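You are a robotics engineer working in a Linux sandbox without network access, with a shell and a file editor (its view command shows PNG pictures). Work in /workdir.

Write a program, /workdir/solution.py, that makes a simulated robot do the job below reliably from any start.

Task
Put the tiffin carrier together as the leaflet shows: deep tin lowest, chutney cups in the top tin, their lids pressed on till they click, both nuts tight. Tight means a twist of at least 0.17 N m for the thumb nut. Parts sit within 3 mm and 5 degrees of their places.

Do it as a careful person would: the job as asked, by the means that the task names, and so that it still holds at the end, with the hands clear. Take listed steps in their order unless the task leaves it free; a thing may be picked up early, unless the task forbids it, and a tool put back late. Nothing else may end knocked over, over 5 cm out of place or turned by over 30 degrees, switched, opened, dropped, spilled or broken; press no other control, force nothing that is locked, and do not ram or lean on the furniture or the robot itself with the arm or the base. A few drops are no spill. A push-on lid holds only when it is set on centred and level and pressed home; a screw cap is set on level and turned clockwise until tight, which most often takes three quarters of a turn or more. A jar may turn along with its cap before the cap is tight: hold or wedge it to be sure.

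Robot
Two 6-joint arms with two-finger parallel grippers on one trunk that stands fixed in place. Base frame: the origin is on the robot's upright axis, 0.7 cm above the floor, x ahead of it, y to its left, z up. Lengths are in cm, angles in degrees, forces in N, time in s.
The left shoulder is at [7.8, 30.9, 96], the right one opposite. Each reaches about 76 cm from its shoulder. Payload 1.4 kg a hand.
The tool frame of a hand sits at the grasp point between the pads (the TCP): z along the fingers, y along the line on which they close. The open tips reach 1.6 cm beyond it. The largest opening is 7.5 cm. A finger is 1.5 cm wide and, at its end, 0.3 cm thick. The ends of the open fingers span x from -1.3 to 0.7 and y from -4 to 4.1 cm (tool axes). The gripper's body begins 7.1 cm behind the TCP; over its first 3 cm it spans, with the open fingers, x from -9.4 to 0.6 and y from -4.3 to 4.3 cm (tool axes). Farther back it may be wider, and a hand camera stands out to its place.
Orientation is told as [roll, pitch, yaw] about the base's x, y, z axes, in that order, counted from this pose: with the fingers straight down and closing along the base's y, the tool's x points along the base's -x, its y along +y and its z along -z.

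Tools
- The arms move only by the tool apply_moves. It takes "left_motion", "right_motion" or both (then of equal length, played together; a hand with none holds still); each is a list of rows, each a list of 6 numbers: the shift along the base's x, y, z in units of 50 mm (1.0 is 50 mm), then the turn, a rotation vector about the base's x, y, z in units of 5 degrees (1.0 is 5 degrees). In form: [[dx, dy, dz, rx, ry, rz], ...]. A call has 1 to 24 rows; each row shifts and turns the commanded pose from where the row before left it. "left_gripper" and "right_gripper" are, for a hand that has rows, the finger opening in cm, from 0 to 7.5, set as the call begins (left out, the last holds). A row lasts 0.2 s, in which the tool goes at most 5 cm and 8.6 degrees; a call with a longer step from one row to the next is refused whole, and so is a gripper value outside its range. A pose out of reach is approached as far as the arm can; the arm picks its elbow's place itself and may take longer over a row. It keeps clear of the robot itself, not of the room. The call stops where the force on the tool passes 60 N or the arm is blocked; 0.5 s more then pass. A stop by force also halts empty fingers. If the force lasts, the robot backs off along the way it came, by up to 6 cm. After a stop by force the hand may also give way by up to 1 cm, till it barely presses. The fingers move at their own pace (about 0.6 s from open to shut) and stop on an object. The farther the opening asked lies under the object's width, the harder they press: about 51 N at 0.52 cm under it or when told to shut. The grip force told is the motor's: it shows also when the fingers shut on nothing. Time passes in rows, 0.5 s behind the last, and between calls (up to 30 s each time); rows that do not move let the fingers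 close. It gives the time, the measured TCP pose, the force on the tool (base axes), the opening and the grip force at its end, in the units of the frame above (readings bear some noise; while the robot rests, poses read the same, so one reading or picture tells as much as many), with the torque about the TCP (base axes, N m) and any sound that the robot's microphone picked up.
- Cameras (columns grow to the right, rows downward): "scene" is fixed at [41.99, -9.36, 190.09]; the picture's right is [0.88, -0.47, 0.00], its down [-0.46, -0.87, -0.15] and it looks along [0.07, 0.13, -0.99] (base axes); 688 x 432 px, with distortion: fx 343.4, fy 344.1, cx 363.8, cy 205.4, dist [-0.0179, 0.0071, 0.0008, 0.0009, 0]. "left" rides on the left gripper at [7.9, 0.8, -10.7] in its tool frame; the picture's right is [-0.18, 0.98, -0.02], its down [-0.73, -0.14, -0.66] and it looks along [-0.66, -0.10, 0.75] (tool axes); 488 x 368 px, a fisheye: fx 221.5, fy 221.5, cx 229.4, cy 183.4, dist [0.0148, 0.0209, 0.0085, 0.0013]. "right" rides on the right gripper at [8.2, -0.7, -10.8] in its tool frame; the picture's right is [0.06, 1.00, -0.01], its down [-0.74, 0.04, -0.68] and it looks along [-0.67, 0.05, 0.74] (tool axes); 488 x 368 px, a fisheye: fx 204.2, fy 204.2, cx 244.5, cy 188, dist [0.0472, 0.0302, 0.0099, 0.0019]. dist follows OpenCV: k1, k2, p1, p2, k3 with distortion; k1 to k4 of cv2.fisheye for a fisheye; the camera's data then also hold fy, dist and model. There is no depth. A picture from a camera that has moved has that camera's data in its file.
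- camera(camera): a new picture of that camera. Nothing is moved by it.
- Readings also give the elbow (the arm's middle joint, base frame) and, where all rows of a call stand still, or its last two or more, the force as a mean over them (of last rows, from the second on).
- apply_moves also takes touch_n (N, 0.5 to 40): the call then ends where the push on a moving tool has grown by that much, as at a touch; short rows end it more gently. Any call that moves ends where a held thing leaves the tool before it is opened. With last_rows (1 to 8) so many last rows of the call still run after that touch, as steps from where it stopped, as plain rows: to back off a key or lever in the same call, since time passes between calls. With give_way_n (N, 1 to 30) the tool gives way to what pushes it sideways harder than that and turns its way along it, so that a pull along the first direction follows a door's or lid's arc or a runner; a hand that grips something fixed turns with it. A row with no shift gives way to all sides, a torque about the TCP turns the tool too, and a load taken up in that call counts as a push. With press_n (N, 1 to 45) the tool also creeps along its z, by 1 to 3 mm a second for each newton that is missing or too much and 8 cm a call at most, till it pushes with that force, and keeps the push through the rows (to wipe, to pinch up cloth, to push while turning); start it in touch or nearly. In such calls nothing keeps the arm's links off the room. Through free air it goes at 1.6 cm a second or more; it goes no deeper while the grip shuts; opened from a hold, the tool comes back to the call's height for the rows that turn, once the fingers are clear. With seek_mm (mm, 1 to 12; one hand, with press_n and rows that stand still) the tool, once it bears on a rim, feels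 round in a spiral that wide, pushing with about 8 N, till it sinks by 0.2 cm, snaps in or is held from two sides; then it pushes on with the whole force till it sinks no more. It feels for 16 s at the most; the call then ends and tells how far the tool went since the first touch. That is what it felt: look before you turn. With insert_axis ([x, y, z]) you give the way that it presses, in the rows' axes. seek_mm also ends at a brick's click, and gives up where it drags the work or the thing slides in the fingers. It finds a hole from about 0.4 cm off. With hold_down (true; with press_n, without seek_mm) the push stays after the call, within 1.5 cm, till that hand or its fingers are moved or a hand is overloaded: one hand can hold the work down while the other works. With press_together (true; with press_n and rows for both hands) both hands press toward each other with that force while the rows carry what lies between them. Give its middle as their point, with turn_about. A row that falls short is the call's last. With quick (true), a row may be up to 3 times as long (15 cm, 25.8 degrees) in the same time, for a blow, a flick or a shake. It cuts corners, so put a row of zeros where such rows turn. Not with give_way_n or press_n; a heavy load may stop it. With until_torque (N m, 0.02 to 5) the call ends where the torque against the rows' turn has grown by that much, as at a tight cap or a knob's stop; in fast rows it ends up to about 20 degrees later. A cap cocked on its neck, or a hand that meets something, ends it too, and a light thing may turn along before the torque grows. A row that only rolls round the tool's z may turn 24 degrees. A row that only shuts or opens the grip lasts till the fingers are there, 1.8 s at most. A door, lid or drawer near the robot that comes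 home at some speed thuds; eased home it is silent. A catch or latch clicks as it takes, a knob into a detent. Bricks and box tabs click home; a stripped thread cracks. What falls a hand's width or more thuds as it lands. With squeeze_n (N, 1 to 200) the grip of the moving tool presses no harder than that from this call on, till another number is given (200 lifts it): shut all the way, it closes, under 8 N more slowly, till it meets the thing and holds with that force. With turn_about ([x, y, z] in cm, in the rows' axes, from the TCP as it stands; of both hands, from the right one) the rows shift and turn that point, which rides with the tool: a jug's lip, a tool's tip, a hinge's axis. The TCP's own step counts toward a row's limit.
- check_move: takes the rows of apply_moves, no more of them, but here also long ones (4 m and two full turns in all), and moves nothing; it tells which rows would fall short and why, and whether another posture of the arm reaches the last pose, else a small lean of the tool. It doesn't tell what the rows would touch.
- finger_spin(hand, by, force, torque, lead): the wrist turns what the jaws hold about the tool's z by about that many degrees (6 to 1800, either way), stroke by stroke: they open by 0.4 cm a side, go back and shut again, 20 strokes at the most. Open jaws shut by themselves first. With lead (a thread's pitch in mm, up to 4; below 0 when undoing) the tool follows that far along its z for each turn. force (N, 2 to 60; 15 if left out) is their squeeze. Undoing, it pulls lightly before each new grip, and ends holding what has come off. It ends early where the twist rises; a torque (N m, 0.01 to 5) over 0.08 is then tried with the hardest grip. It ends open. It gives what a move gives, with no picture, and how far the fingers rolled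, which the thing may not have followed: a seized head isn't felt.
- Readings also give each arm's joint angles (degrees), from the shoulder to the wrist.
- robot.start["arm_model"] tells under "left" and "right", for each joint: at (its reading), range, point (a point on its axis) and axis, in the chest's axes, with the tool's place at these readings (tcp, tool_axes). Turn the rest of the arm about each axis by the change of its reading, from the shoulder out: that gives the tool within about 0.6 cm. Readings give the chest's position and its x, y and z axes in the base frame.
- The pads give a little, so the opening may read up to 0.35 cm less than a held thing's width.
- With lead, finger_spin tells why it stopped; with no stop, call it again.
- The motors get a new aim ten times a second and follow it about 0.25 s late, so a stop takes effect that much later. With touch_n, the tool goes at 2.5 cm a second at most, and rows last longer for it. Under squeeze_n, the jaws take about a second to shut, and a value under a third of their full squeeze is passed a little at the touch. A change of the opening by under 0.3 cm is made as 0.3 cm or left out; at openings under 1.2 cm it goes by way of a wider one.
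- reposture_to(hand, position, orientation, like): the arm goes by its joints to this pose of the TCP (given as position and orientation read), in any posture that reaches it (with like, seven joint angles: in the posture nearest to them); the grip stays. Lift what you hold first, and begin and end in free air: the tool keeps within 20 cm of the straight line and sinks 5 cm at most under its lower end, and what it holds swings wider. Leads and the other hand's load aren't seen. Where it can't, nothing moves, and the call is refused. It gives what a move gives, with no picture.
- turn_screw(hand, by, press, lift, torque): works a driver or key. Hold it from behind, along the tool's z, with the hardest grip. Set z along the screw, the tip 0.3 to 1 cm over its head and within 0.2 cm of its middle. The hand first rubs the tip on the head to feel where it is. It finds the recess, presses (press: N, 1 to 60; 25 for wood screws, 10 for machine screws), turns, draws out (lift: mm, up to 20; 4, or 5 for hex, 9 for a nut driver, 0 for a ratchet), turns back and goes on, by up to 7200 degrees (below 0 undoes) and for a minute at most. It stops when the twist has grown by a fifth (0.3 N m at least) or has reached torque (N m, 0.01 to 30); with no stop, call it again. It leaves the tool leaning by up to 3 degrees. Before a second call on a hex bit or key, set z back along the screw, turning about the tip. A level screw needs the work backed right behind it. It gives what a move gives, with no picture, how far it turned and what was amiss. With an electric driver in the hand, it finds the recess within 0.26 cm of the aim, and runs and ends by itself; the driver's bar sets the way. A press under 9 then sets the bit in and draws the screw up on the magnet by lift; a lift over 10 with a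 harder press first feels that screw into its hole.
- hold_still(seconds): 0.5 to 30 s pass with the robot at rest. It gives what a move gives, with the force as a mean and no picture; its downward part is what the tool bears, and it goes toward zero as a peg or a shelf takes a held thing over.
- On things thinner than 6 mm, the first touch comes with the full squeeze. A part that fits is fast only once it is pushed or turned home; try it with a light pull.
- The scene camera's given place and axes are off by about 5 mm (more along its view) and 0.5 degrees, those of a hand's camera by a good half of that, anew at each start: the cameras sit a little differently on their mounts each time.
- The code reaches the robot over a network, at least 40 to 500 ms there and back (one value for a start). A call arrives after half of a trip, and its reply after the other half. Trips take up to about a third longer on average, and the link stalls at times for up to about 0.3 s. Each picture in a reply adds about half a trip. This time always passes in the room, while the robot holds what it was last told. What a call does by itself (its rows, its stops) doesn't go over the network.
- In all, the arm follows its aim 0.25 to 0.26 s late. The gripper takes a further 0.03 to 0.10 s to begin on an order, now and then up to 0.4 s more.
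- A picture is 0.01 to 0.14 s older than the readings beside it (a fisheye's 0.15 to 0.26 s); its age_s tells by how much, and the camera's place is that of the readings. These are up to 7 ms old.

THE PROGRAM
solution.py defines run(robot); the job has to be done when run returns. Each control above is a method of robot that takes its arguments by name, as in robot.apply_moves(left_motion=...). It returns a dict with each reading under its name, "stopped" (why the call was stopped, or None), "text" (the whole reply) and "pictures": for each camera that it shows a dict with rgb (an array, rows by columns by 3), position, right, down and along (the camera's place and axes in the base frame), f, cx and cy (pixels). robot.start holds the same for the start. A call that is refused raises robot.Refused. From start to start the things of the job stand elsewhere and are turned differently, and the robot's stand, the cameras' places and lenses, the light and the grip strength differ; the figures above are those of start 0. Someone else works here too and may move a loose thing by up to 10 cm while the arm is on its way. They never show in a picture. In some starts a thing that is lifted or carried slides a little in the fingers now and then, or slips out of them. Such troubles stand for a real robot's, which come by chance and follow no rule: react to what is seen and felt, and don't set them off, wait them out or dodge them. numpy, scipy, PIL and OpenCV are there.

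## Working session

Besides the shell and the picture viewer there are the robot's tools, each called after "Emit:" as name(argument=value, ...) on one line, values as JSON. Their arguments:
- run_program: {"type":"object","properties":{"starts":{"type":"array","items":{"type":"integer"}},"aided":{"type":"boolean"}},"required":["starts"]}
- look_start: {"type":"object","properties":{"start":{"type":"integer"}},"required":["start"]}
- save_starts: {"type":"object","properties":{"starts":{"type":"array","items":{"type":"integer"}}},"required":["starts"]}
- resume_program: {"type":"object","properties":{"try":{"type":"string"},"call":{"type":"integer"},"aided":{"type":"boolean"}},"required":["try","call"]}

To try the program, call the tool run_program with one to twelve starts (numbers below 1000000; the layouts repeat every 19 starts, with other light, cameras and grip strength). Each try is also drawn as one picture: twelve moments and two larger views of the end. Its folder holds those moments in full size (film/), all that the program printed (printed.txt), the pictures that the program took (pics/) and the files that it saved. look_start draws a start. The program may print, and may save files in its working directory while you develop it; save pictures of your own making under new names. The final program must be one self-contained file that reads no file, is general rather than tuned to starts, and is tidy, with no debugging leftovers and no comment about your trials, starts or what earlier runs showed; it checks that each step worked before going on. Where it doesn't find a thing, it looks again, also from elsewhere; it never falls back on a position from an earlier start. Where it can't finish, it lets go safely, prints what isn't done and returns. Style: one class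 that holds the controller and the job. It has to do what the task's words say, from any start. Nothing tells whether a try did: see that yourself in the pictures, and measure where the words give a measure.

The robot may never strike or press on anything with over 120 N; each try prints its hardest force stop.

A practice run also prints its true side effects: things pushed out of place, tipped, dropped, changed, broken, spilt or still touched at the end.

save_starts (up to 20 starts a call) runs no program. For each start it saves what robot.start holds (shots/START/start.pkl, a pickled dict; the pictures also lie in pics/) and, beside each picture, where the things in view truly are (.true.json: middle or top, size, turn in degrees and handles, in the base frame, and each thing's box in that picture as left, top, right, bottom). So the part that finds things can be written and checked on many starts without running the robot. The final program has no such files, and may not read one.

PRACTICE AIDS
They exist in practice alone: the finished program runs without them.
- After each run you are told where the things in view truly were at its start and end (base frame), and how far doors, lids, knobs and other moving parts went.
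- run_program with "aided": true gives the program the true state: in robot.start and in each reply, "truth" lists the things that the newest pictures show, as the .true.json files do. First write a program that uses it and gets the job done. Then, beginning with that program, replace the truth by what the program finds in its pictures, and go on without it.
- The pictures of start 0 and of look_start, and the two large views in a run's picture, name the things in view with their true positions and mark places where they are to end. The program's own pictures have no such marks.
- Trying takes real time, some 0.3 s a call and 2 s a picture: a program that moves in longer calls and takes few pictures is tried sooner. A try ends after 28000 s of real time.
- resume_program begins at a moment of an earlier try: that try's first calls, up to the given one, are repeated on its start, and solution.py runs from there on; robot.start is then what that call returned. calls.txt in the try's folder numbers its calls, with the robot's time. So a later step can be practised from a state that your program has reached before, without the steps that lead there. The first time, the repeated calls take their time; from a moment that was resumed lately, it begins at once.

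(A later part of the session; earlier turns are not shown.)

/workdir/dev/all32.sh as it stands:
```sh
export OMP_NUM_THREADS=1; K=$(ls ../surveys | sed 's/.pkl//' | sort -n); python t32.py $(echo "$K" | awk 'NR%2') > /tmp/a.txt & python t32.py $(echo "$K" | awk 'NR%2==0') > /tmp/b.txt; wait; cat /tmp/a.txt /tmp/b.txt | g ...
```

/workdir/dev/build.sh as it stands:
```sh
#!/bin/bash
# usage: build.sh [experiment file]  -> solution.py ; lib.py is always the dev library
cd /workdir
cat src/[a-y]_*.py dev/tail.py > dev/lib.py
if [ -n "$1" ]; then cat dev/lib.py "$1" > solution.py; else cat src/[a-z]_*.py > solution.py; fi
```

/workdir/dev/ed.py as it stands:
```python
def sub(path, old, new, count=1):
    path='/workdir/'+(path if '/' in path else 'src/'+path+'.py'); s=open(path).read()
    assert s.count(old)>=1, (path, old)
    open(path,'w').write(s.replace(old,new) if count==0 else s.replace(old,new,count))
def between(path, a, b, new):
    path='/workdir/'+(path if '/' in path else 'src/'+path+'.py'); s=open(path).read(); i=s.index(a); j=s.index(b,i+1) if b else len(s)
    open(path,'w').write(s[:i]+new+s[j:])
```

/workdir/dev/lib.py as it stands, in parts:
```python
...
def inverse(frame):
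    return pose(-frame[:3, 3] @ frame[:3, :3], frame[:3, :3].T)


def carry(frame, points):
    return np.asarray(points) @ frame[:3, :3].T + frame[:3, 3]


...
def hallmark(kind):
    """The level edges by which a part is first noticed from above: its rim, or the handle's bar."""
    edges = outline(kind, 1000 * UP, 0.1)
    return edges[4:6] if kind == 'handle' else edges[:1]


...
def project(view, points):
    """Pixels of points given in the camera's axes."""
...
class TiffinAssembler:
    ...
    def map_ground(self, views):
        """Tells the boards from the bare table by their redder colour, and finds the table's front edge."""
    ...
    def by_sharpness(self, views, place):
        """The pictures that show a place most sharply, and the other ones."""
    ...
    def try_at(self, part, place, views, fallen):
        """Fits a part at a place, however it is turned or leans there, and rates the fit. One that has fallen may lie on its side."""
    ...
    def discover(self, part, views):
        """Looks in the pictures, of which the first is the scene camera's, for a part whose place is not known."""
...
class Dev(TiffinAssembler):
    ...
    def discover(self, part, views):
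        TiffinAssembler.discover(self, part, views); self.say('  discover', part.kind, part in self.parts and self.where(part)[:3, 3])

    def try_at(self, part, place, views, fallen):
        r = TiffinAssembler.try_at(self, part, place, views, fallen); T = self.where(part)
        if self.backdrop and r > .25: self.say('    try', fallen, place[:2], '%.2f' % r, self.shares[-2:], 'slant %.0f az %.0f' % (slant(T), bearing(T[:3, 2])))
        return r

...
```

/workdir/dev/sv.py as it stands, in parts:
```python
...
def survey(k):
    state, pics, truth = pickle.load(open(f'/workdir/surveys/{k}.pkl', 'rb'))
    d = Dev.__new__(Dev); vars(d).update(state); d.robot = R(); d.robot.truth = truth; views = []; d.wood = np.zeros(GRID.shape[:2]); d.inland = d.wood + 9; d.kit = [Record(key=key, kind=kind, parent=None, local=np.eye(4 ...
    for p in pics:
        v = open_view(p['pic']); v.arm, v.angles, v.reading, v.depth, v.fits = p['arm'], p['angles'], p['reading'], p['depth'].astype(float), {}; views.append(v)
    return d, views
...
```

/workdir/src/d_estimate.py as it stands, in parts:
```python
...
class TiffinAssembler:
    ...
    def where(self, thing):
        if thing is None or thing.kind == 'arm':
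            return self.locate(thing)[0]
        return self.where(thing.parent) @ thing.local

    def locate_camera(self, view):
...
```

```bash
cd /workdir; cat src/h_handle.py src/k_job.py
```

```text
    # ------------------------------------------------------------ picking up and putting down

    def rest_level(self, part):
        """Takes a part on even ground to be level if it seems nearly so; one at a board's edge may lean."""
        place = self.where(part)
        even = np.ptp(self.ground(arc(place[:3, 3], RADIUS[part.kind] + 0.4, 0.5)[0])) == 0
        if slant(place) < (2.5 if RADIUS[part.kind] > 5 else 16 * even):
            self.loosen(part, spreads(0, 0, slant(place), 0))
            self.assume(part, None, level(place[:3, 3], bearing(place[:3, 0])), spreads(9, 9, 0.3, 90))

    def sight(self, part, arm):
        """Tells whether a part is under the hand, and finds its pose there."""
        return self.follow(part, self.look([arm], but=part), STIRRED if RADIUS[part.kind] > 5 else TUMBLED)

    def approach(self, part, plan):
        """Brings a hand over a part. Tells whether the plan still holds for what it sees there."""
        place = self.where(part)
        self.park(self.other(plan.arm))
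        self.set_fingers(plan.arm, plan.grasp.opening)
        self.travel(plan.arm, shifted(place @ plan.grasp.tool, 6 * way_out(place @ plan.grasp.tool)))
        seen = self.sight(part, plan.arm)
        if part.kind == 'cup' and slant(place) > TOPPLED and self.study(self.look([plan.arm]), [part])[0] < 0.4:
            part.local = part.local @ pose(HEIGHT['cup'] * UP, FINGERS_DOWN)  # its bright rim must be at the other end
        elif not seen:
            self.find_again(part, plan.arm)
            return False
        return norm(gap(place, self.where(part)) * [1, 1, 1, 8, 8, 8]) < 1.2

    def pick(self, part, plan):
        """Takes up the part under the hand, and finds how it sits in the fingers. Tells whether it was still there."""
        arm, part.width = plan.arm, plan.grasp.width

        def sink(height, within):
            tool = self.where(part) @ plan.grasp.tool
            arm.way_back = 4 * way_out(tool)
            return self.lower(arm, shifted(tool, height * way_out(tool)), 0, [FINGERTIP], within, way=way_out(tool))

        sink(3, 0.5)
        if self.sight(part, arm) is False:
            self.draw_back(arm)
            self.find_again(part, arm)
            return False
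        self.rest_level(part)
        if sink(1.2, 0.25) < -0.45 or sink(0, 0.15) < -0.45:
            raise Trouble(f'the fingers do not get down around the {part.kind}')
        self.set_fingers(arm, 0, squeeze_n=GRIPS[part.kind][1])
        if not self.grips(arm, part):
            raise Trouble(f'the fingers missed the {part.kind}')
        self.attach(part, arm)
        arm.load, arm.way_back, part.seat, part.askew = part, 4 * UP, None, False
        self.draw_back(arm)
        self.loosen(part, spreads(0.07, 0.07, 2, 3) * [1, 3, 1, 1, 1, 1], inverse(part.local) @ pose(UP))
        self.follow(part, self.look([arm]), TUMBLED)
        return True

    def grips(self, arm, part):
        return abs(arm.width - part.width) < min(0.75 * part.width, 0.25 + 0.1 * part.width)

    def holding_pose(self, arm, place, above=0.0):
        """The tool's pose that puts the load at or above a place."""
        return shifted(place @ inverse(arm.load.local), above * UP)

    def choose_goal(self, arm, goals, rise, caution=0.1):
        """The goal that suits the load best as it now sits in the fingers."""
        obstacles = self.obstacles([arm.load])
        costs = [self.ease(arm, self.holding_pose(arm, goal), arm.width + RELEASE, obstacles, rise, caution) for goal in goals]
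        return goals[np.argmin(costs)] if min(costs) < math.inf else None

    def release(self, arm, parent):
        """Lets go of the load where it rests, and draws the fingers up from it."""
        part = arm.load
        self.relax(arm)
        self.attach(part, parent)
        arm.load, arm.way_back = None, 3.5 * way_out(self.where(arm))
        self.loosen(part, spreads(0.12, 0.25, 1.5, 1))
        self.set_fingers(arm, max(1.3, arm.width + RELEASE))
        self.draw_back(arm)

    def evenness(self):
        """How far each cell is from a board's edge."""
        flat = (np.abs(self.wood) > 0.4) & (cv2.morphologyEx(np.sign(self.wood), cv2.MORPH_GRADIENT, np.ones((3, 3))) == 0)
        return CELL * cv2.distanceTransform(flat.astype(np.uint8), cv2.DIST_L2, 5)

    def free_places(self, part, wanted, shun=()):
        """Even spots with room for a part, those closest to all the wanted points first."""
        radius, carrier = RADIUS[part.kind], self.where(self.frame)[:3, 3]
        free = (self.evenness() > min(5.0, radius + 0.7)) & (self.inland > radius + 2) & (self.inland < 38 - radius)
        free &= norm((GRID - carrier)[..., :2]) < 48
        for other in self.parts:
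            if other.parent is None and other is not part:
                free &= norm((GRID - self.where(other)[:3, 3])[..., :2]) > min(6.5, radius) + RADIUS[other.kind] + 1.5
        for centre in shun:
            free &= norm((GRID - centre)[..., :2]) > radius + 13
        cost, places = np.max([norm((GRID - point)[..., :2]) for point in wanted], 0), []
        while free.any() and len(places) < 40:
            spot = GRID[free][cost[free].argmin()]
            places.append(spot + self.ground(spot) * UP)
            free &= norm(GRID - spot) > 3
        return places

    def put_aside(self, arm, wanted, shun=()):
        """Puts the load down on a free spot: upright if that can be done, else as it sits in the fingers."""
        anyhow = pose(1.5 * UP, (hand_pose(UP, 0, 20) @ arm.load.local)[:3, :3])
        for rest, place in itertools.product((np.eye(4), anyhow), self.free_places(arm.load, wanted, shun)):
            goal = self.choose_goal(arm, [each @ rest for each in all_round(place)], 4, 1.0)
            if goal is not None:
                return self.set_down(arm, goal)
        raise Trouble(f'there is no room to put the {arm.load.kind} down')

    def set_down(self, arm, place):
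        """Puts the load on the table or on a board."""
        part = arm.load
        self.travel(arm, self.holding_pose(arm, place, 4))
        self.follow(part, self.look([arm]), TUMBLED)
        self.lower(arm, self.holding_pose(arm, place), 1.5, [part.local[:3, 3]], 0.3)
        self.release(arm, None)
        self.sight(part, arm)

    def plan_stopover(self, part, goals, rise):
        """A plan that takes a part to a spot from which some hand can take it to one of the goals."""
        plans = []
        for place in self.free_places(part, [arm.foot for arm in self.arms]):
            onward = RADIUS[part.kind] > 5 or self.choose_grasp(part, level(place), goals, rise)
            plan = onward and self.choose_grasp(part, self.where(part), all_round(place), 4)
            onward = plan and self.choose_grasp(part, plan.goal, goals, rise)
            if onward:
                plan.cost += onward.cost
                plans.append(plan)
            if len(plans) == 3:
                break
        return min(plans, key=lambda plan: plan.cost, default=None)

    def fetch(self, parts, seats, rise):
        """Gets one of the parts into a hand that can take it to one of the seats, by way of the table
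        if no single grasp will do. Returns that arm and that seat."""
        for _ in range(8):
            for part in parts:
                self.stand_up(part)
                self.rest_level(part)
            goals = [self.where(self.frame) @ seat for seat in seats]
            plans = [self.choose_grasp(part, self.where(part), goals, rise) for part in parts]
            direct = any(plans)
            if not direct:
                plans = [self.plan_stopover(part, goals, rise) for part in parts]
            if not any(plans):
                raise Trouble(f'no hand can take the {parts[0].kind} to its place')
            plan = min(filter(None, plans), key=lambda plan: plan.cost)
            if self.approach(plan.part, plan) and self.pick(plan.part, plan):
                goal = self.choose_goal(plan.arm, goals if direct else all_round(plan.goal[:3, 3]), rise if direct else 4)
                if goal is None:
                    self.put_aside(plan.arm, [self.where(plan.part)[:3, 3]])
                elif direct:
                    return plan.arm, seats[[each is goal for each in goals].index(True)]
                else:
                    self.set_down(plan.arm, plan.goal if RADIUS[plan.part.kind] > 5 else goal)
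        raise Trouble(f'the {parts[0].kind} cannot be got hold of')

    def relocate(self, part, choices, tries=4):
        """Moves a part to the first of the choices that a hand can take it to. Each is a list of poses.
        Tells whether that got done, or returns None if there is no such choice."""
        for _ in range(tries):
            self.rest_level(part)
            plan = next(filter(None, (self.choose_grasp(part, self.where(part), goals, 4) for goals in choices)), None)
            if plan is None:
                return None
            if self.approach(part, plan) and self.pick(part, plan):
                self.set_down(plan.arm, plan.goal)
                return True
        return False

    def stand_up(self, part):
        """Stands a part up if it lies on its side. It is let go still leaning a little, and drops onto its base.
        Where no hand can turn it that far, it is first laid down another way round."""
        for _ in range(6):
            lying, fallen = self.where(part), FALLEN.get(part.kind)
            if slant(lying) < TOPPLED or not fallen:
                return
            leaning = pose(rotation=turn(fallen.lean * DEG * unit(np.cross(lying[2, :3], UP))))
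            places = self.free_places(part, [min((arm.foot for arm in self.arms), key=lambda foot: norm(foot - lying[:3, 3]))])[:12]
            choices = [[goal @ leaning for goal in all_round(place)] for place in places]
            if self.relocate(part, choices, 1) is None:
                stops = [stop @ pose(fallen.height * UP, lying[:3, :3]) for place in places[:3] for stop in all_round(place, 30)]
                self.relocate(part, [[stop for stop in stops if self.choose_grasp(part, stop, sum(choices[:3], []), 4)]], 1)
        raise Trouble(f'the {part.kind} cannot be stood up')

    # ------------------------------------------------------------ fitting parts on

    def check_carrier(self, views):
        for part in self.family(self.frame)[1:]:
            self.loosen(part, np.sqrt(np.maximum(0, PLAY ** 2 - self.covariance[part.ids, part.ids])))
        if not self.follow(self.frame, views, SLID):
            raise Trouble('the carrier is not where it was')

    def check_both(self, arm):
        """Looks at the load and at the carrier with both hands' cameras."""
        views = self.look([arm, self.other(arm)])
        if not self.grips(arm, arm.load) or self.follow(arm.load, views, TUMBLED) is False:
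            raise Trouble(f'the {arm.load.kind} has slipped in the {arm.name} hand')
        self.check_carrier(views)

    def nearest(self, kind, place):
        """The part of this kind on the carrier that is closest to a place in the frame's axes."""
        return min((part for part in self.family(self.frame) if part.kind == kind),
                   key=lambda part: norm(part.local[:3, 3] - place))

    def seat_of(self, part):
        """Where a part belongs on the carrier. A cup's lid goes wherever its cup stands."""
        seat = part.seat
        if part.kind == 'cup lid':
            seat = pose(carry(self.nearest('cup', seat[:3, 3]).local, self.scale * CAP.rest * UP), seat[:3, :3])
        return self.where(self.frame) @ seat

    def seat_error(self, part):
        """How far the part's worst point is from its seat: sideways and upward."""
        marks = self.scale * MARKS[part.kind]
        errors = carry(inverse(self.seat_of(part)) @ self.where(part), marks) - marks
        return norm(errors[:, :2]).max(), errors[:, 2].max()

    def feel_rod(self, arm, start, spots, side):
        """Taps a rod's tip with the held nut, just beside its hole. Tells how much higher that is than it seems."""
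        self.lower(arm, start @ pose([0, side * (NUT.hole + NUT.boss) / 2, 0]), 1.5, spots, 0.1, guided=-9)
        self.relax(arm)
        across, up = self.seat_error(arm.load)
        self.glide(arm, shifted(self.where(arm), 1.9 * UP), 0.5)
        return max(-0.1, up - NUT.drop) if 0.3 < across < 0.72 else 0.0

    def insert(self, arm, entry, hover):
        """Lowers the load to its seat on the carrier, through the opening that it meets `entry` above the seat.
        Wherever it stays caught on the way it is lifted, looked at again and tried anew."""
        part, watcher = arm.load, self.other(arm)
        threaded = RADIUS[part.kind] > 5
        # Far down on the rods, a tin finds the rest of its way by itself.
        most_across, most_up = ENTERED.get(part.kind, (0.8, np.clip(entry - 1.6, 0.35, 1.2)))

        def above(height, offset=np.eye(4)):
            return self.holding_pose(arm, self.seat_of(part) @ offset, height)

        def spots():
            return carry(part.local, self.scale * MARKS[part.kind])

        self.travel(arm, above(hover))
        catch = entry
        for attempt in range(8):
            if attempt % 3 == 0:
                spot = min(carry(above(entry), spots()), key=lambda spot: norm(spot - watcher.foot))
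                self.watch(watcher, spot + (0 if threaded else HEIGHT[part.kind] + 0.7) * UP,
                           [above(hover), above(entry), above(0)], (0, 45, -45)[attempt // 3])
                self.check_both(arm)
            if catch == entry:
                self.aim_anew(arm)
                self.lower(arm, above(entry + 1.1), 0, spots(), 0.2)
                self.check_both(arm)
            # A nut drops onto its rod by less than the pictures can tell, so that is felt.
            bias = self.feel_rod(arm, above(0.9), spots(), (-1) ** attempt) if part.kind == 'nut' else 0
            offset = level(0.09 * math.sqrt(max(0, attempt - 1)) * heading(137.5 * attempt), (0, 0, 2, -2)[attempt % 4])
            if self.lower(arm, above(catch + bias, offset), min(2.4, catch + 0.15), spots(), 0.07, shakes=SHAKES) > 2.3:
                self.lower(arm, above(0), 0.15, spots(), 0.3, guided=entry, shakes=SHAKES[1:2])
            self.relax(arm)
            perched = part.kind == 'nut' and self.seat_error(part)[1] - bias > NUT.drop - 0.08
            views = self.look(self.arms)
            self.check_carrier(views)
            if part.kind != 'cup':  # deep in the tin, it hardly shows
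                self.follow(part, views, STIRRED if threaded else STIRRED[:2])
            across, up = self.seat_error(part)
            if part.fast or across < most_across and up < most_up and not perched:
                return
            catch = up if across < 0.4 and up < entry - 0.9 else entry
            lift = 1.0 if catch < entry else 2.8 if part.kind == 'cup' else 1.7
            self.glide(arm, shifted(self.where(arm), (catch + bias + lift - up) * UP), 0.5)
            if part.kind == 'nut' and across < most_across and self.seat_error(part)[1] - bias < 0.75:
                return  # its thread holds it
        raise Trouble(f'the {part.kind} does not go into its place')

    def seated(self, part, views):
        """Tells whether the pictures show a part in its seat on the carrier."""
        most_across, least_up, most_up, most_lean = SEATED.get(part.kind, (0.4, -0.8, 0.35, 8))
        if self.follow(part, views, TUMBLED) is False or self.seat_error(part)[1] < least_up:
            self.forget(part)
            raise Trouble(f'the {part.kind} is not to be seen on the carrier')
        across, up = self.seat_error(part)
        return across < most_across and up < most_up and slant(part.local) < most_lean

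    def mount(self, kind, seats, entry, hover):
        """Sets a part of this kind into one of the seats, which differ only in their yaw. Returns that part."""
        parts = [part for part in self.kit if part.kind == kind]
        there = [part for part in parts if part.parent is self.frame and norm(part.seat[:3, 3] - seats[0][:3, 3]) < 1.5]
        if there and (there[0].fast or self.seated(there[0], self.look_at(there[0])) and not there[0].askew):
            return there[0]
        arm, seat = self.fetch(there or [part for part in parts if part.parent is None], seats, max(3, hover - 0.7))
        part = arm.load
        part.seat, part.fast, self.closing = seat, False, part if kind == 'cup lid' else None
        try:
            self.insert(arm, entry, hover)
        except Trouble:
            # A part that has gone in is let go there, since pulling it out might upset the carrier.
            across, up = self.seat_error(part)
            if across > 0.8 or up > entry - 0.3:
                raise
        self.release(arm, self.frame)
        self.glide(arm, self.within_reach(arm, shifted(self.where(arm), 3 * UP), 0.5), 1.5)
        views = self.look(self.arms)
        self.check_carrier(views)
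        if not self.seated(part, views):
            raise Trouble(f'the {kind} does not sit right')
        return part

    def look_at(self, part):
        """A close picture of a part on the carrier."""
        top = carry(self.where(part), HEIGHT[part.kind] * UP)
        arm = min(self.arms, key=lambda arm: norm(top - arm.foot))
        self.clear_hands()
        self.watch(arm, top)
        views = self.look([arm])
        self.check_carrier(views)
        return views

    # ------------------------------------------------------------ the job

    def place_frame(self):
        """Stands the frame near the robot and square to it, where the arms press hardest and have most room to turn."""
        even = self.evenness() * (self.wood < 0)
        free = (even > 6.8) & (self.inland > 9.5) & (self.inland < 30)
        for side in (SPAN, -SPAN):
            free &= on_grid(even, GRID + [0, side, 0]) > 2.2
        for part in self.kit[1:]:
            if RADIUS[part.kind] > 5:
                free &= norm((GRID - self.where(part)[:3, 3])[..., :2]) > 17
        here = self.where(self.frame)[:3, 3] * [1, 1, 0]
        spot = min([here, *GRID[free]], key=lambda spot: norm((spot - HANDY) * [1, 0.4, 0]))
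        if norm(spot - here) < 3:
            return
        for part in self.kit[1:]:
            if RADIUS[part.kind] < 5 and norm((self.where(part)[:3, 3] - spot)[:2]) < 13.5:
                places = self.free_places(part, [spot + [4, -14, 0]], [spot, here])
                if not self.relocate(part, [all_round(place) for place in places]):
                    return
        self.relocate(self.frame, [[level(spot + self.table * UP, bearing(spot) + side) for side in (90, -90)]])
        place = self.where(self.frame)
        self.assume(self.frame, None, level([*place[:2, 3], self.table], bearing(place[:3, 0])), spreads(9, 0.15, 0.15, 90))

    def thread(self, kind):
        """Lowers a tin, the tiffin's lid or the handle over the rods."""
        seats = all_round(self.scale * STACK[kind] * UP, 180)
        if kind == 'top tin':  # one ring for a cup goes toward the robot
            seats = [min(seats, key=lambda seat: carry(self.where(self.frame) @ seat, seat_places()[2])[0])]
        free = HEIGHT['frame'] - STACK[kind]
        self.mount(kind, seats, self.scale * (free - MARKS[kind][0, 2] + 0.2), self.scale * free + 2.2)

    def cup_place(self, index):
        tin = self.kit[KIT.index('top tin')]
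        return carry(tin.local, self.scale * (seat_places()[index] + TIN.floor * UP))

    def put_cup(self, index):
        self.mount('cup', all_round(self.cup_place(index)), 0.55, 6.3)

    def close_cup(self, index):
        place = self.nearest('cup', self.cup_place(index)).local[:3, 3] + self.scale * CAP.rest * UP
        lid = self.mount('cup lid', all_round(place, 7.5), 0.62, 3.9)
        if not lid.fast:
            self.press(lid)
        if not lid.fast:
            lid.askew = True
            raise Trouble('a cup lid does not click')

    def start_nut(self, arm, turns):
        self.free_hands()
        self.screw(arm, self.mount('nut', all_round(self.rod(arm, NUT.rest)), 0.6, 2.5), turns)

    def tighten_nut(self, arm):
        nut = self.nearest('nut', self.rod(arm, 0))
        nut.fast = False
        self.screw(arm, nut, math.inf)

    def inspect(self):
        """Makes sure that the handle lies over both rods, under both nuts."""
        self.free_hands()
        for nut in self.kit[-2:]:
            views = self.look_at(nut)
            for part in (self.kit[KIT.index('handle')], nut):
                if not self.seated(part, views):
                    raise Trouble(f'the {part.kind} does not sit right')

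    def free_hands(self):
        """Lets go of all that the hands hold on to but do not carry."""
        for arm in self.arms:
            if arm.load and not self.grips(arm, arm.load):
                self.forget(arm.load)
                arm.load = None
            if arm.way_back is not None and not arm.load:
                self.let_go(arm)

    def empty_hands(self):
        """Gets both hands free, and puts down what they carry."""
        self.free_hands()
        for arm in self.arms:
            if arm.load:
                self.draw_back(arm)
                self.park(self.other(arm))
                self.put_aside(arm, [self.where(arm.load)[:3, 3], arm.foot + [30, 0, 0]])
        self.clear_hands()

    def attempt(self, step):
        """Does a step, and after a mishap sorts things out and tries again. Tells whether it got done."""
        for count in range(6):
            self.setbacks = count
            try:
                if count:
                    self.empty_hands()
                    self.survey()
                step()
                return True
            except (Trouble, self.robot.Refused) as trouble:
                print(f'Setback: {trouble}')
        return False

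    def assemble(self):
        steps = [('finding the parts', self.survey), ('placing the frame', self.place_frame)]
        steps += [(kind, partial(self.thread, kind)) for kind in TINS]
        steps += [(f'cup {3 - index}', partial(self.put_cup, index)) for index in (2, 1, 0)]
        steps += [(f'lid of cup {3 - index}', partial(self.close_cup, index)) for index in (2, 1, 0)]
        steps += [(kind, partial(self.thread, kind)) for kind in ('tiffin lid', 'handle')]
        # A nut that is driven home alone levers the handle up, so the first one is only run down.
        steps += [('left nut', partial(self.start_nut, self.left, FREE_TURNS)),
                  ('right nut', partial(self.start_nut, self.right, math.inf))]
        steps += [(f'tightening the {arm.name} nut', partial(self.tighten_nut, arm)) for arm in self.arms]
        steps += [('the last check', self.inspect)]
        while steps and self.attempt(steps[0][1]):
            steps.pop(0)
        self.attempt(self.empty_hands)
        print('Not done: ' + ', '.join(name for name, _ in steps) if steps else 'The tiffin carrier is put together.')
```

```bash
cat /tmp/a.txt /tmp/b.txt | grep -v discover | tr '\n' ';'; cd /workdir; cp dev/lib.py dev/libs/lib036.py; tail -5 solution.py
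```

```text
1 26s 20 0.71/11208;3 24s 18 0.71/10034;6 33s 30 0.63/10481;11 30s 37 0.65/11087;19 20s 17 0.70/10949;21 35s 30 0.62/10276 nut is nut yaw 0 tilt 17/0 nut is nut yaw -0 tilt 2/9;23 42s 44 0.66/10288;25 28s 24 0.69/9072;27 24s 25 0.69/11116 nut is nut yaw 0 tilt 7/0;2 27s 22 0.63/10385 nut is nut yaw -0 tilt 3/9;5 29s 27 0.68/10386;9 28s 29 0.69/11472;12 26s 26 0.70/10230 cup lid is cup lid yaw 0 tilt 5/14 nut is nut yaw 0 tilt 1/36;20 28s 28 0.70/11655 nut is nut yaw 0 tilt 6/0;22 32s 27 0.65/11219;24 31s 24 0.72/8867 tiffin lid missing;26 33s 35 0.66/11392;    pickle.dump(r.log, open('log.pkl', 'wb'))


def run(robot):
    main(robot, lambda d: d.assemble())
```

```bash
cd /workdir/dev; cat t32.py; cat sv.py; cat t33.py
```

```text
from sv import *
for k in map(int, sys.argv[1:]):
    d, views = survey(k); t0 = time.time(); rows = []
    def rated(part, *a):
        rating = Dev.try_at(d, part, *a)
        T = d.where(part); name, e, t = nearest(d, carry(T, HEIGHT[part.kind] / 2 * UP)); rows.append((k, part.kind, name, rating, np.zeros(1), T[:3, 3])); return rating
    d.try_at = rated; d.discover_all(views); bad = [p.kind + ' missing' for p in d.kit if p not in d.parts]
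    for p in d.parts:
        T = d.where(p); name, e, t = nearest(d, carry(T, HEIGHT[p.kind] / 2 * UP)); yaw = wrapped(bearing(T[:3, 0]) - t['yaw'], 360 if p.kind == 'top tin' else 180) * (RADIUS[p.kind] > 5)
        if name != p.kind or abs(yaw) > 4 or abs(slant(T) - t['tilt']) > 5: bad.append('%s is %s yaw %.0f tilt %.0f/%d' % (p.kind, name, yaw, slant(T), t['tilt']))
    print(k, '%.0fs' % (time.time() - t0), len(rows), d.shares[-1], *bad); pickle.dump(rows, open('/tmp/rows_%d.pkl' % k, 'wb'))
    if d.frame in d.parts:
        d.map_ground(views); im = np.dstack([128 + 127 * d.wood] * 3); im[d.inland < 0, 0] = 255; im[d.inland < 0, 1:] *= .5; cv2.imwrite('/tmp/wood_%02d.png' % k, im[::-1, ::-1].astype(np.uint8))
from lib import *
import glob, sys
class R: log=[0]; truth=None
def survey(k):
    state, pics, truth = pickle.load(open(f'/workdir/surveys/{k}.pkl', 'rb'))
    d = Dev.__new__(Dev); vars(d).update(state); d.robot = R(); d.robot.truth = truth; views = []; d.wood = np.zeros(GRID.shape[:2]); d.inland = d.wood + 9; d.kit = [Record(key=key, kind=kind, parent=None, local=np.eye(4), ids=d.unknowns(np.zeros(6))) for key, kind in enumerate(KIT)]; d.frame = d.kit[0]; d.backdrop = None
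    for p in pics:
        v = open_view(p['pic']); v.arm, v.angles, v.reading, v.depth, v.fits = p['arm'], p['angles'], p['reading'], p['depth'].astype(float), {}; views.append(v)
    return d, views
KS = sorted(int(f.split('/')[-1][:-4]) for f in glob.glob('/workdir/surveys/*.pkl'))
def nearest(d, place):
    if d.frame in d.parts and len(d.parts) > 1: place = place - d.where(d.frame)[:3, 3] + [t for t in d.robot.truth if t['name'] == 'tiffin frame'][0]['centre']
    t = min([t for t in d.robot.truth if t['name'] in KIND], key=lambda t: norm(place[:2] - t['centre'][:2])); e = norm(place[:2] - t['centre'][:2])
    return (KIND[t['name']] if e < 2.2 else '-'), e, t
import pickle,glob,numpy as np
np.set_printoptions(precision=1,suppress=True,linewidth=170)
R=[r for f in glob.glob('/tmp/rows_*.pkl') for r in pickle.load(open(f,'rb'))]
for kind in dict.fromkeys(r[1] for r in R):
    ok=sorted([r for r in R if r[1]==kind==r[2]],key=lambda r:r[3]); no=sorted([r for r in R if r[1]==kind!=r[2]],key=lambda r:-r[3])
    c=np.array([r[4] for r in ok])
    print(kind,'true',['%d:%.2f'%(r[0],r[3]) for r in ok[:3]],'med %.2f'%ok[len(ok)//2][3],'false',len(no),['%d:%.2f %s'%(r[0],r[3],r[2]) for r in no[:3]])
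```

```bash
cd /workdir/dev; cat > t89.py <<'E'
from sv import *
for k in (24,25):
    d, views = survey(k); Dev.say=lambda *a:None
    print([(t['centre'],t['yaw']) for t in d.robot.truth if t['name']=='tiffin lid'][:1])
    def rated(part, *a):
        rating = Dev.try_at(d, part, *a)
        if part.kind=='tiffin lid': print(a[0],'%.2f'%rating,d.shares[-2:],d.where(part)[:3,3],d.table)
        return rating
    d.try_at=rated; d.kit_=d.kit
    d.discover(d.kit[0],views); d.map_ground(views); d.discover(d.kit[1],views); d.discover(d.kit[2],views)
    if k==24:
        t=[t for t in d.robot.truth if t['name']=='tiffin lid'][0]; ims=[]
        for v in d.by_sharpness(views,np.array(t['centre']))[0]+[views[0]]:
            c=project(v,carry(inverse(d.locate_camera(v)[0]),np.array([t['centre']])))[0].astype(int); im=cv2.copyMakeBorder(v.rgb,100,100,100,100,0); ims.append(im[c[1]:c[1]+200,c[0]:c[0]+200])
        cv2.imwrite('/tmp/m.png',np.hstack(ims)[...,::-1])
E
rm -f /tmp/m.png; OMP_NUM_THREADS=1 python t89.py 2>&1 | tail -20
```

```text
[([62.5, 29.1, 75.1], 5.0)]
[ 36.75 -27.25  73.47] 0.09 ['0.09/505', '0.22/123'] [ 36.75 -27.25  73.47] 73.06803850960834
[ 38.   -43.5   73.47] 0.07 ['0.07/497', '0.14/181'] [ 38.   -43.5   73.47] 73.06803850960834
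[48.   11.25 73.47] 0.11 ['0.11/753', '0.10/657'] [48.   11.25 73.47] 73.06803850960834
[ 44.5  -19.75  73.47] 0.09 ['0.09/594', '0.08/268'] [ 44.5  -19.75  73.47] 73.06803850960834
[ 43.   -26.5   73.47] 0.11 ['0.11/556', '0.26/115'] [ 43.   -26.5   73.47] 73.06803850960834
[53.   28.   73.47] 0.10 ['0.10/560', '0.09/366'] [53.   28.   73.47] 73.06803850960834
[ 31.   -33.    73.47] 0.12 ['0.12/435', '0.25/108'] [ 31.   -33.    73.47] 73.06803850960834
[37.25 19.5  73.47] 0.11 ['0.11/564', '0.01/175'] [37.25 19.5  73.47] 73.06803850960834
[([66.2, 51.4, 75.1], -157.0)]
[58.75 -5.5  73.71] 0.14 ['0.14/701', '0.11/749'] [58.75 -5.5  73.71] 73.30732932343443
[48.5  -6.5  73.71] 0.06 ['0.06/734', '0.06/754'] [48.5  -6.5  73.71] 73.30732932343443
[40.75 -8.5  73.71] 0.08 ['0.08/683', '0.04/561'] [40.75 -8.5  73.71] 73.30732932343443
[65.25 51.   73.71] 0.49 ['0.49/614', '0.48/303'] [65.98 51.47 74.04] 73.30732932343443
[40.75 51.   73.71] -0.33 ['0.35/373', '0.36/111'] [40.71 53.02 76.29] 73.30732932343443
[46.5   8.5  73.71] 0.10 ['0.10/454', '0.10/355'] [46.5   8.5  73.71] 73.30732932343443
[ 48.   -14.25  73.71] 0.04 ['0.04/514', '0.04/682'] [ 48.   -14.25  73.71] 73.30732932343443
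[39.   11.75 73.71] 0.09 ['0.09/783', '0.08/183'] [39.   11.75 73.71] 73.30732932343443
```

View /tmp/m.png

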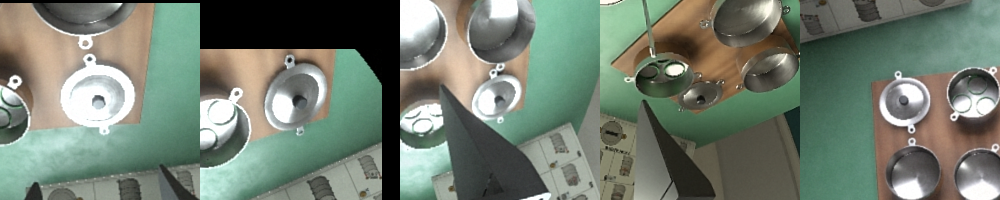

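```bash
cd /workdir/dev; cat > e.py <<'E'
from ed import *
sub('b_shapes','''    return edges[4:6] if kind == 'handle' else edges[:1]''','''    return {'handle': edges[4:6], 'tiffin lid': edges[-2:]}.get(kind, edges[:1])''')
E
python e.py; cd ..; bash dev/build.sh dev/x17.py; cd dev; time bash all32.sh 2>&1 | tail -40 | cut -c1-900
```

```text
1 24s 25 0.71/11210;3 20s 18 0.72/10035;6 29s 30 0.63/10489;11 27s 38 0.65/11089;19 18s 17 0.70/10947;21 31s 29 0.63/10292 nut is nut yaw -0 tilt 2/9;23 35s 44 0.66/10293;25 23s 24 0.69/9075;27 21s 25 0.69/11113;2 21s 18 0.63/10387 nut is nut yaw -0 tilt 3/9;5 24s 26 0.68/10380;9 24s 29 0.69/11470;12 23s 25 0.70/10220 cup lid is cup lid yaw 0 tilt 5/14 nut is nut yaw 0 tilt 1/36;20 22s 25 0.70/11650 nut is nut yaw 0 tilt 7/0;22 28s 32 0.64/11221;24 19s 17 0.72/10033;26 29s 35 0.66/11383;
frame true ['21:0.61', '26:0.61', '11:0.63'] med 0.68 false 58 ['1:0.38 -', '9:0.36 -', '1:0.35 -']
top tin true ['11:0.64', '23:0.64', '5:0.65'] med 0.69 false 4 ['19:0.43 shallow tin', '21:0.42 shallow tin', '2:0.41 shallow tin']
tiffin lid true ['25:0.49', '23:0.56', '6:0.59'] med 0.73 false 28 ['6:0.33 shallow tin', '6:0.15 -', '6:0.14 -']
deep tin true ['23:0.60', '22:0.61', '12:0.64'] med 0.69 false 14 ['22:0.42 shallow tin', '23:0.38 shallow tin', '22:0.25 -']
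shallow tin true ['6:0.54', '11:0.61', '22:0.63'] med 0.70 false 14 ['6:0.19 -', '6:0.18 cup', '6:0.17 -']
handle true ['23:0.67', '20:0.69', '1:0.70'] med 0.78 false 0 []
cup lid true ['25:0.65', '12:0.70', '25:0.73'] med 0.80 false 0 []
cup true ['27:0.55', '11:0.60', '11:0.60'] med 0.72 false 34 ['27:0.45 handle', '26:0.29 -', '11:0.26 -']
nut true ['12:-0.40', '23:0.49', '23:0.50'] med 0.66 false 61 ['21:0.49 -', '5:0.46 -', '23:0.45 -']
real	3m53.548s
user	6m59.314s
sys	0m3.034s
```

```bash
cd /workdir; cp dev/lib.py dev/libs/lib036.py; df -h /workdir | tail -1; du -sh runs
```

```text
/dev/vda        252G   13G   69G  16% /
8.2G	runs
```

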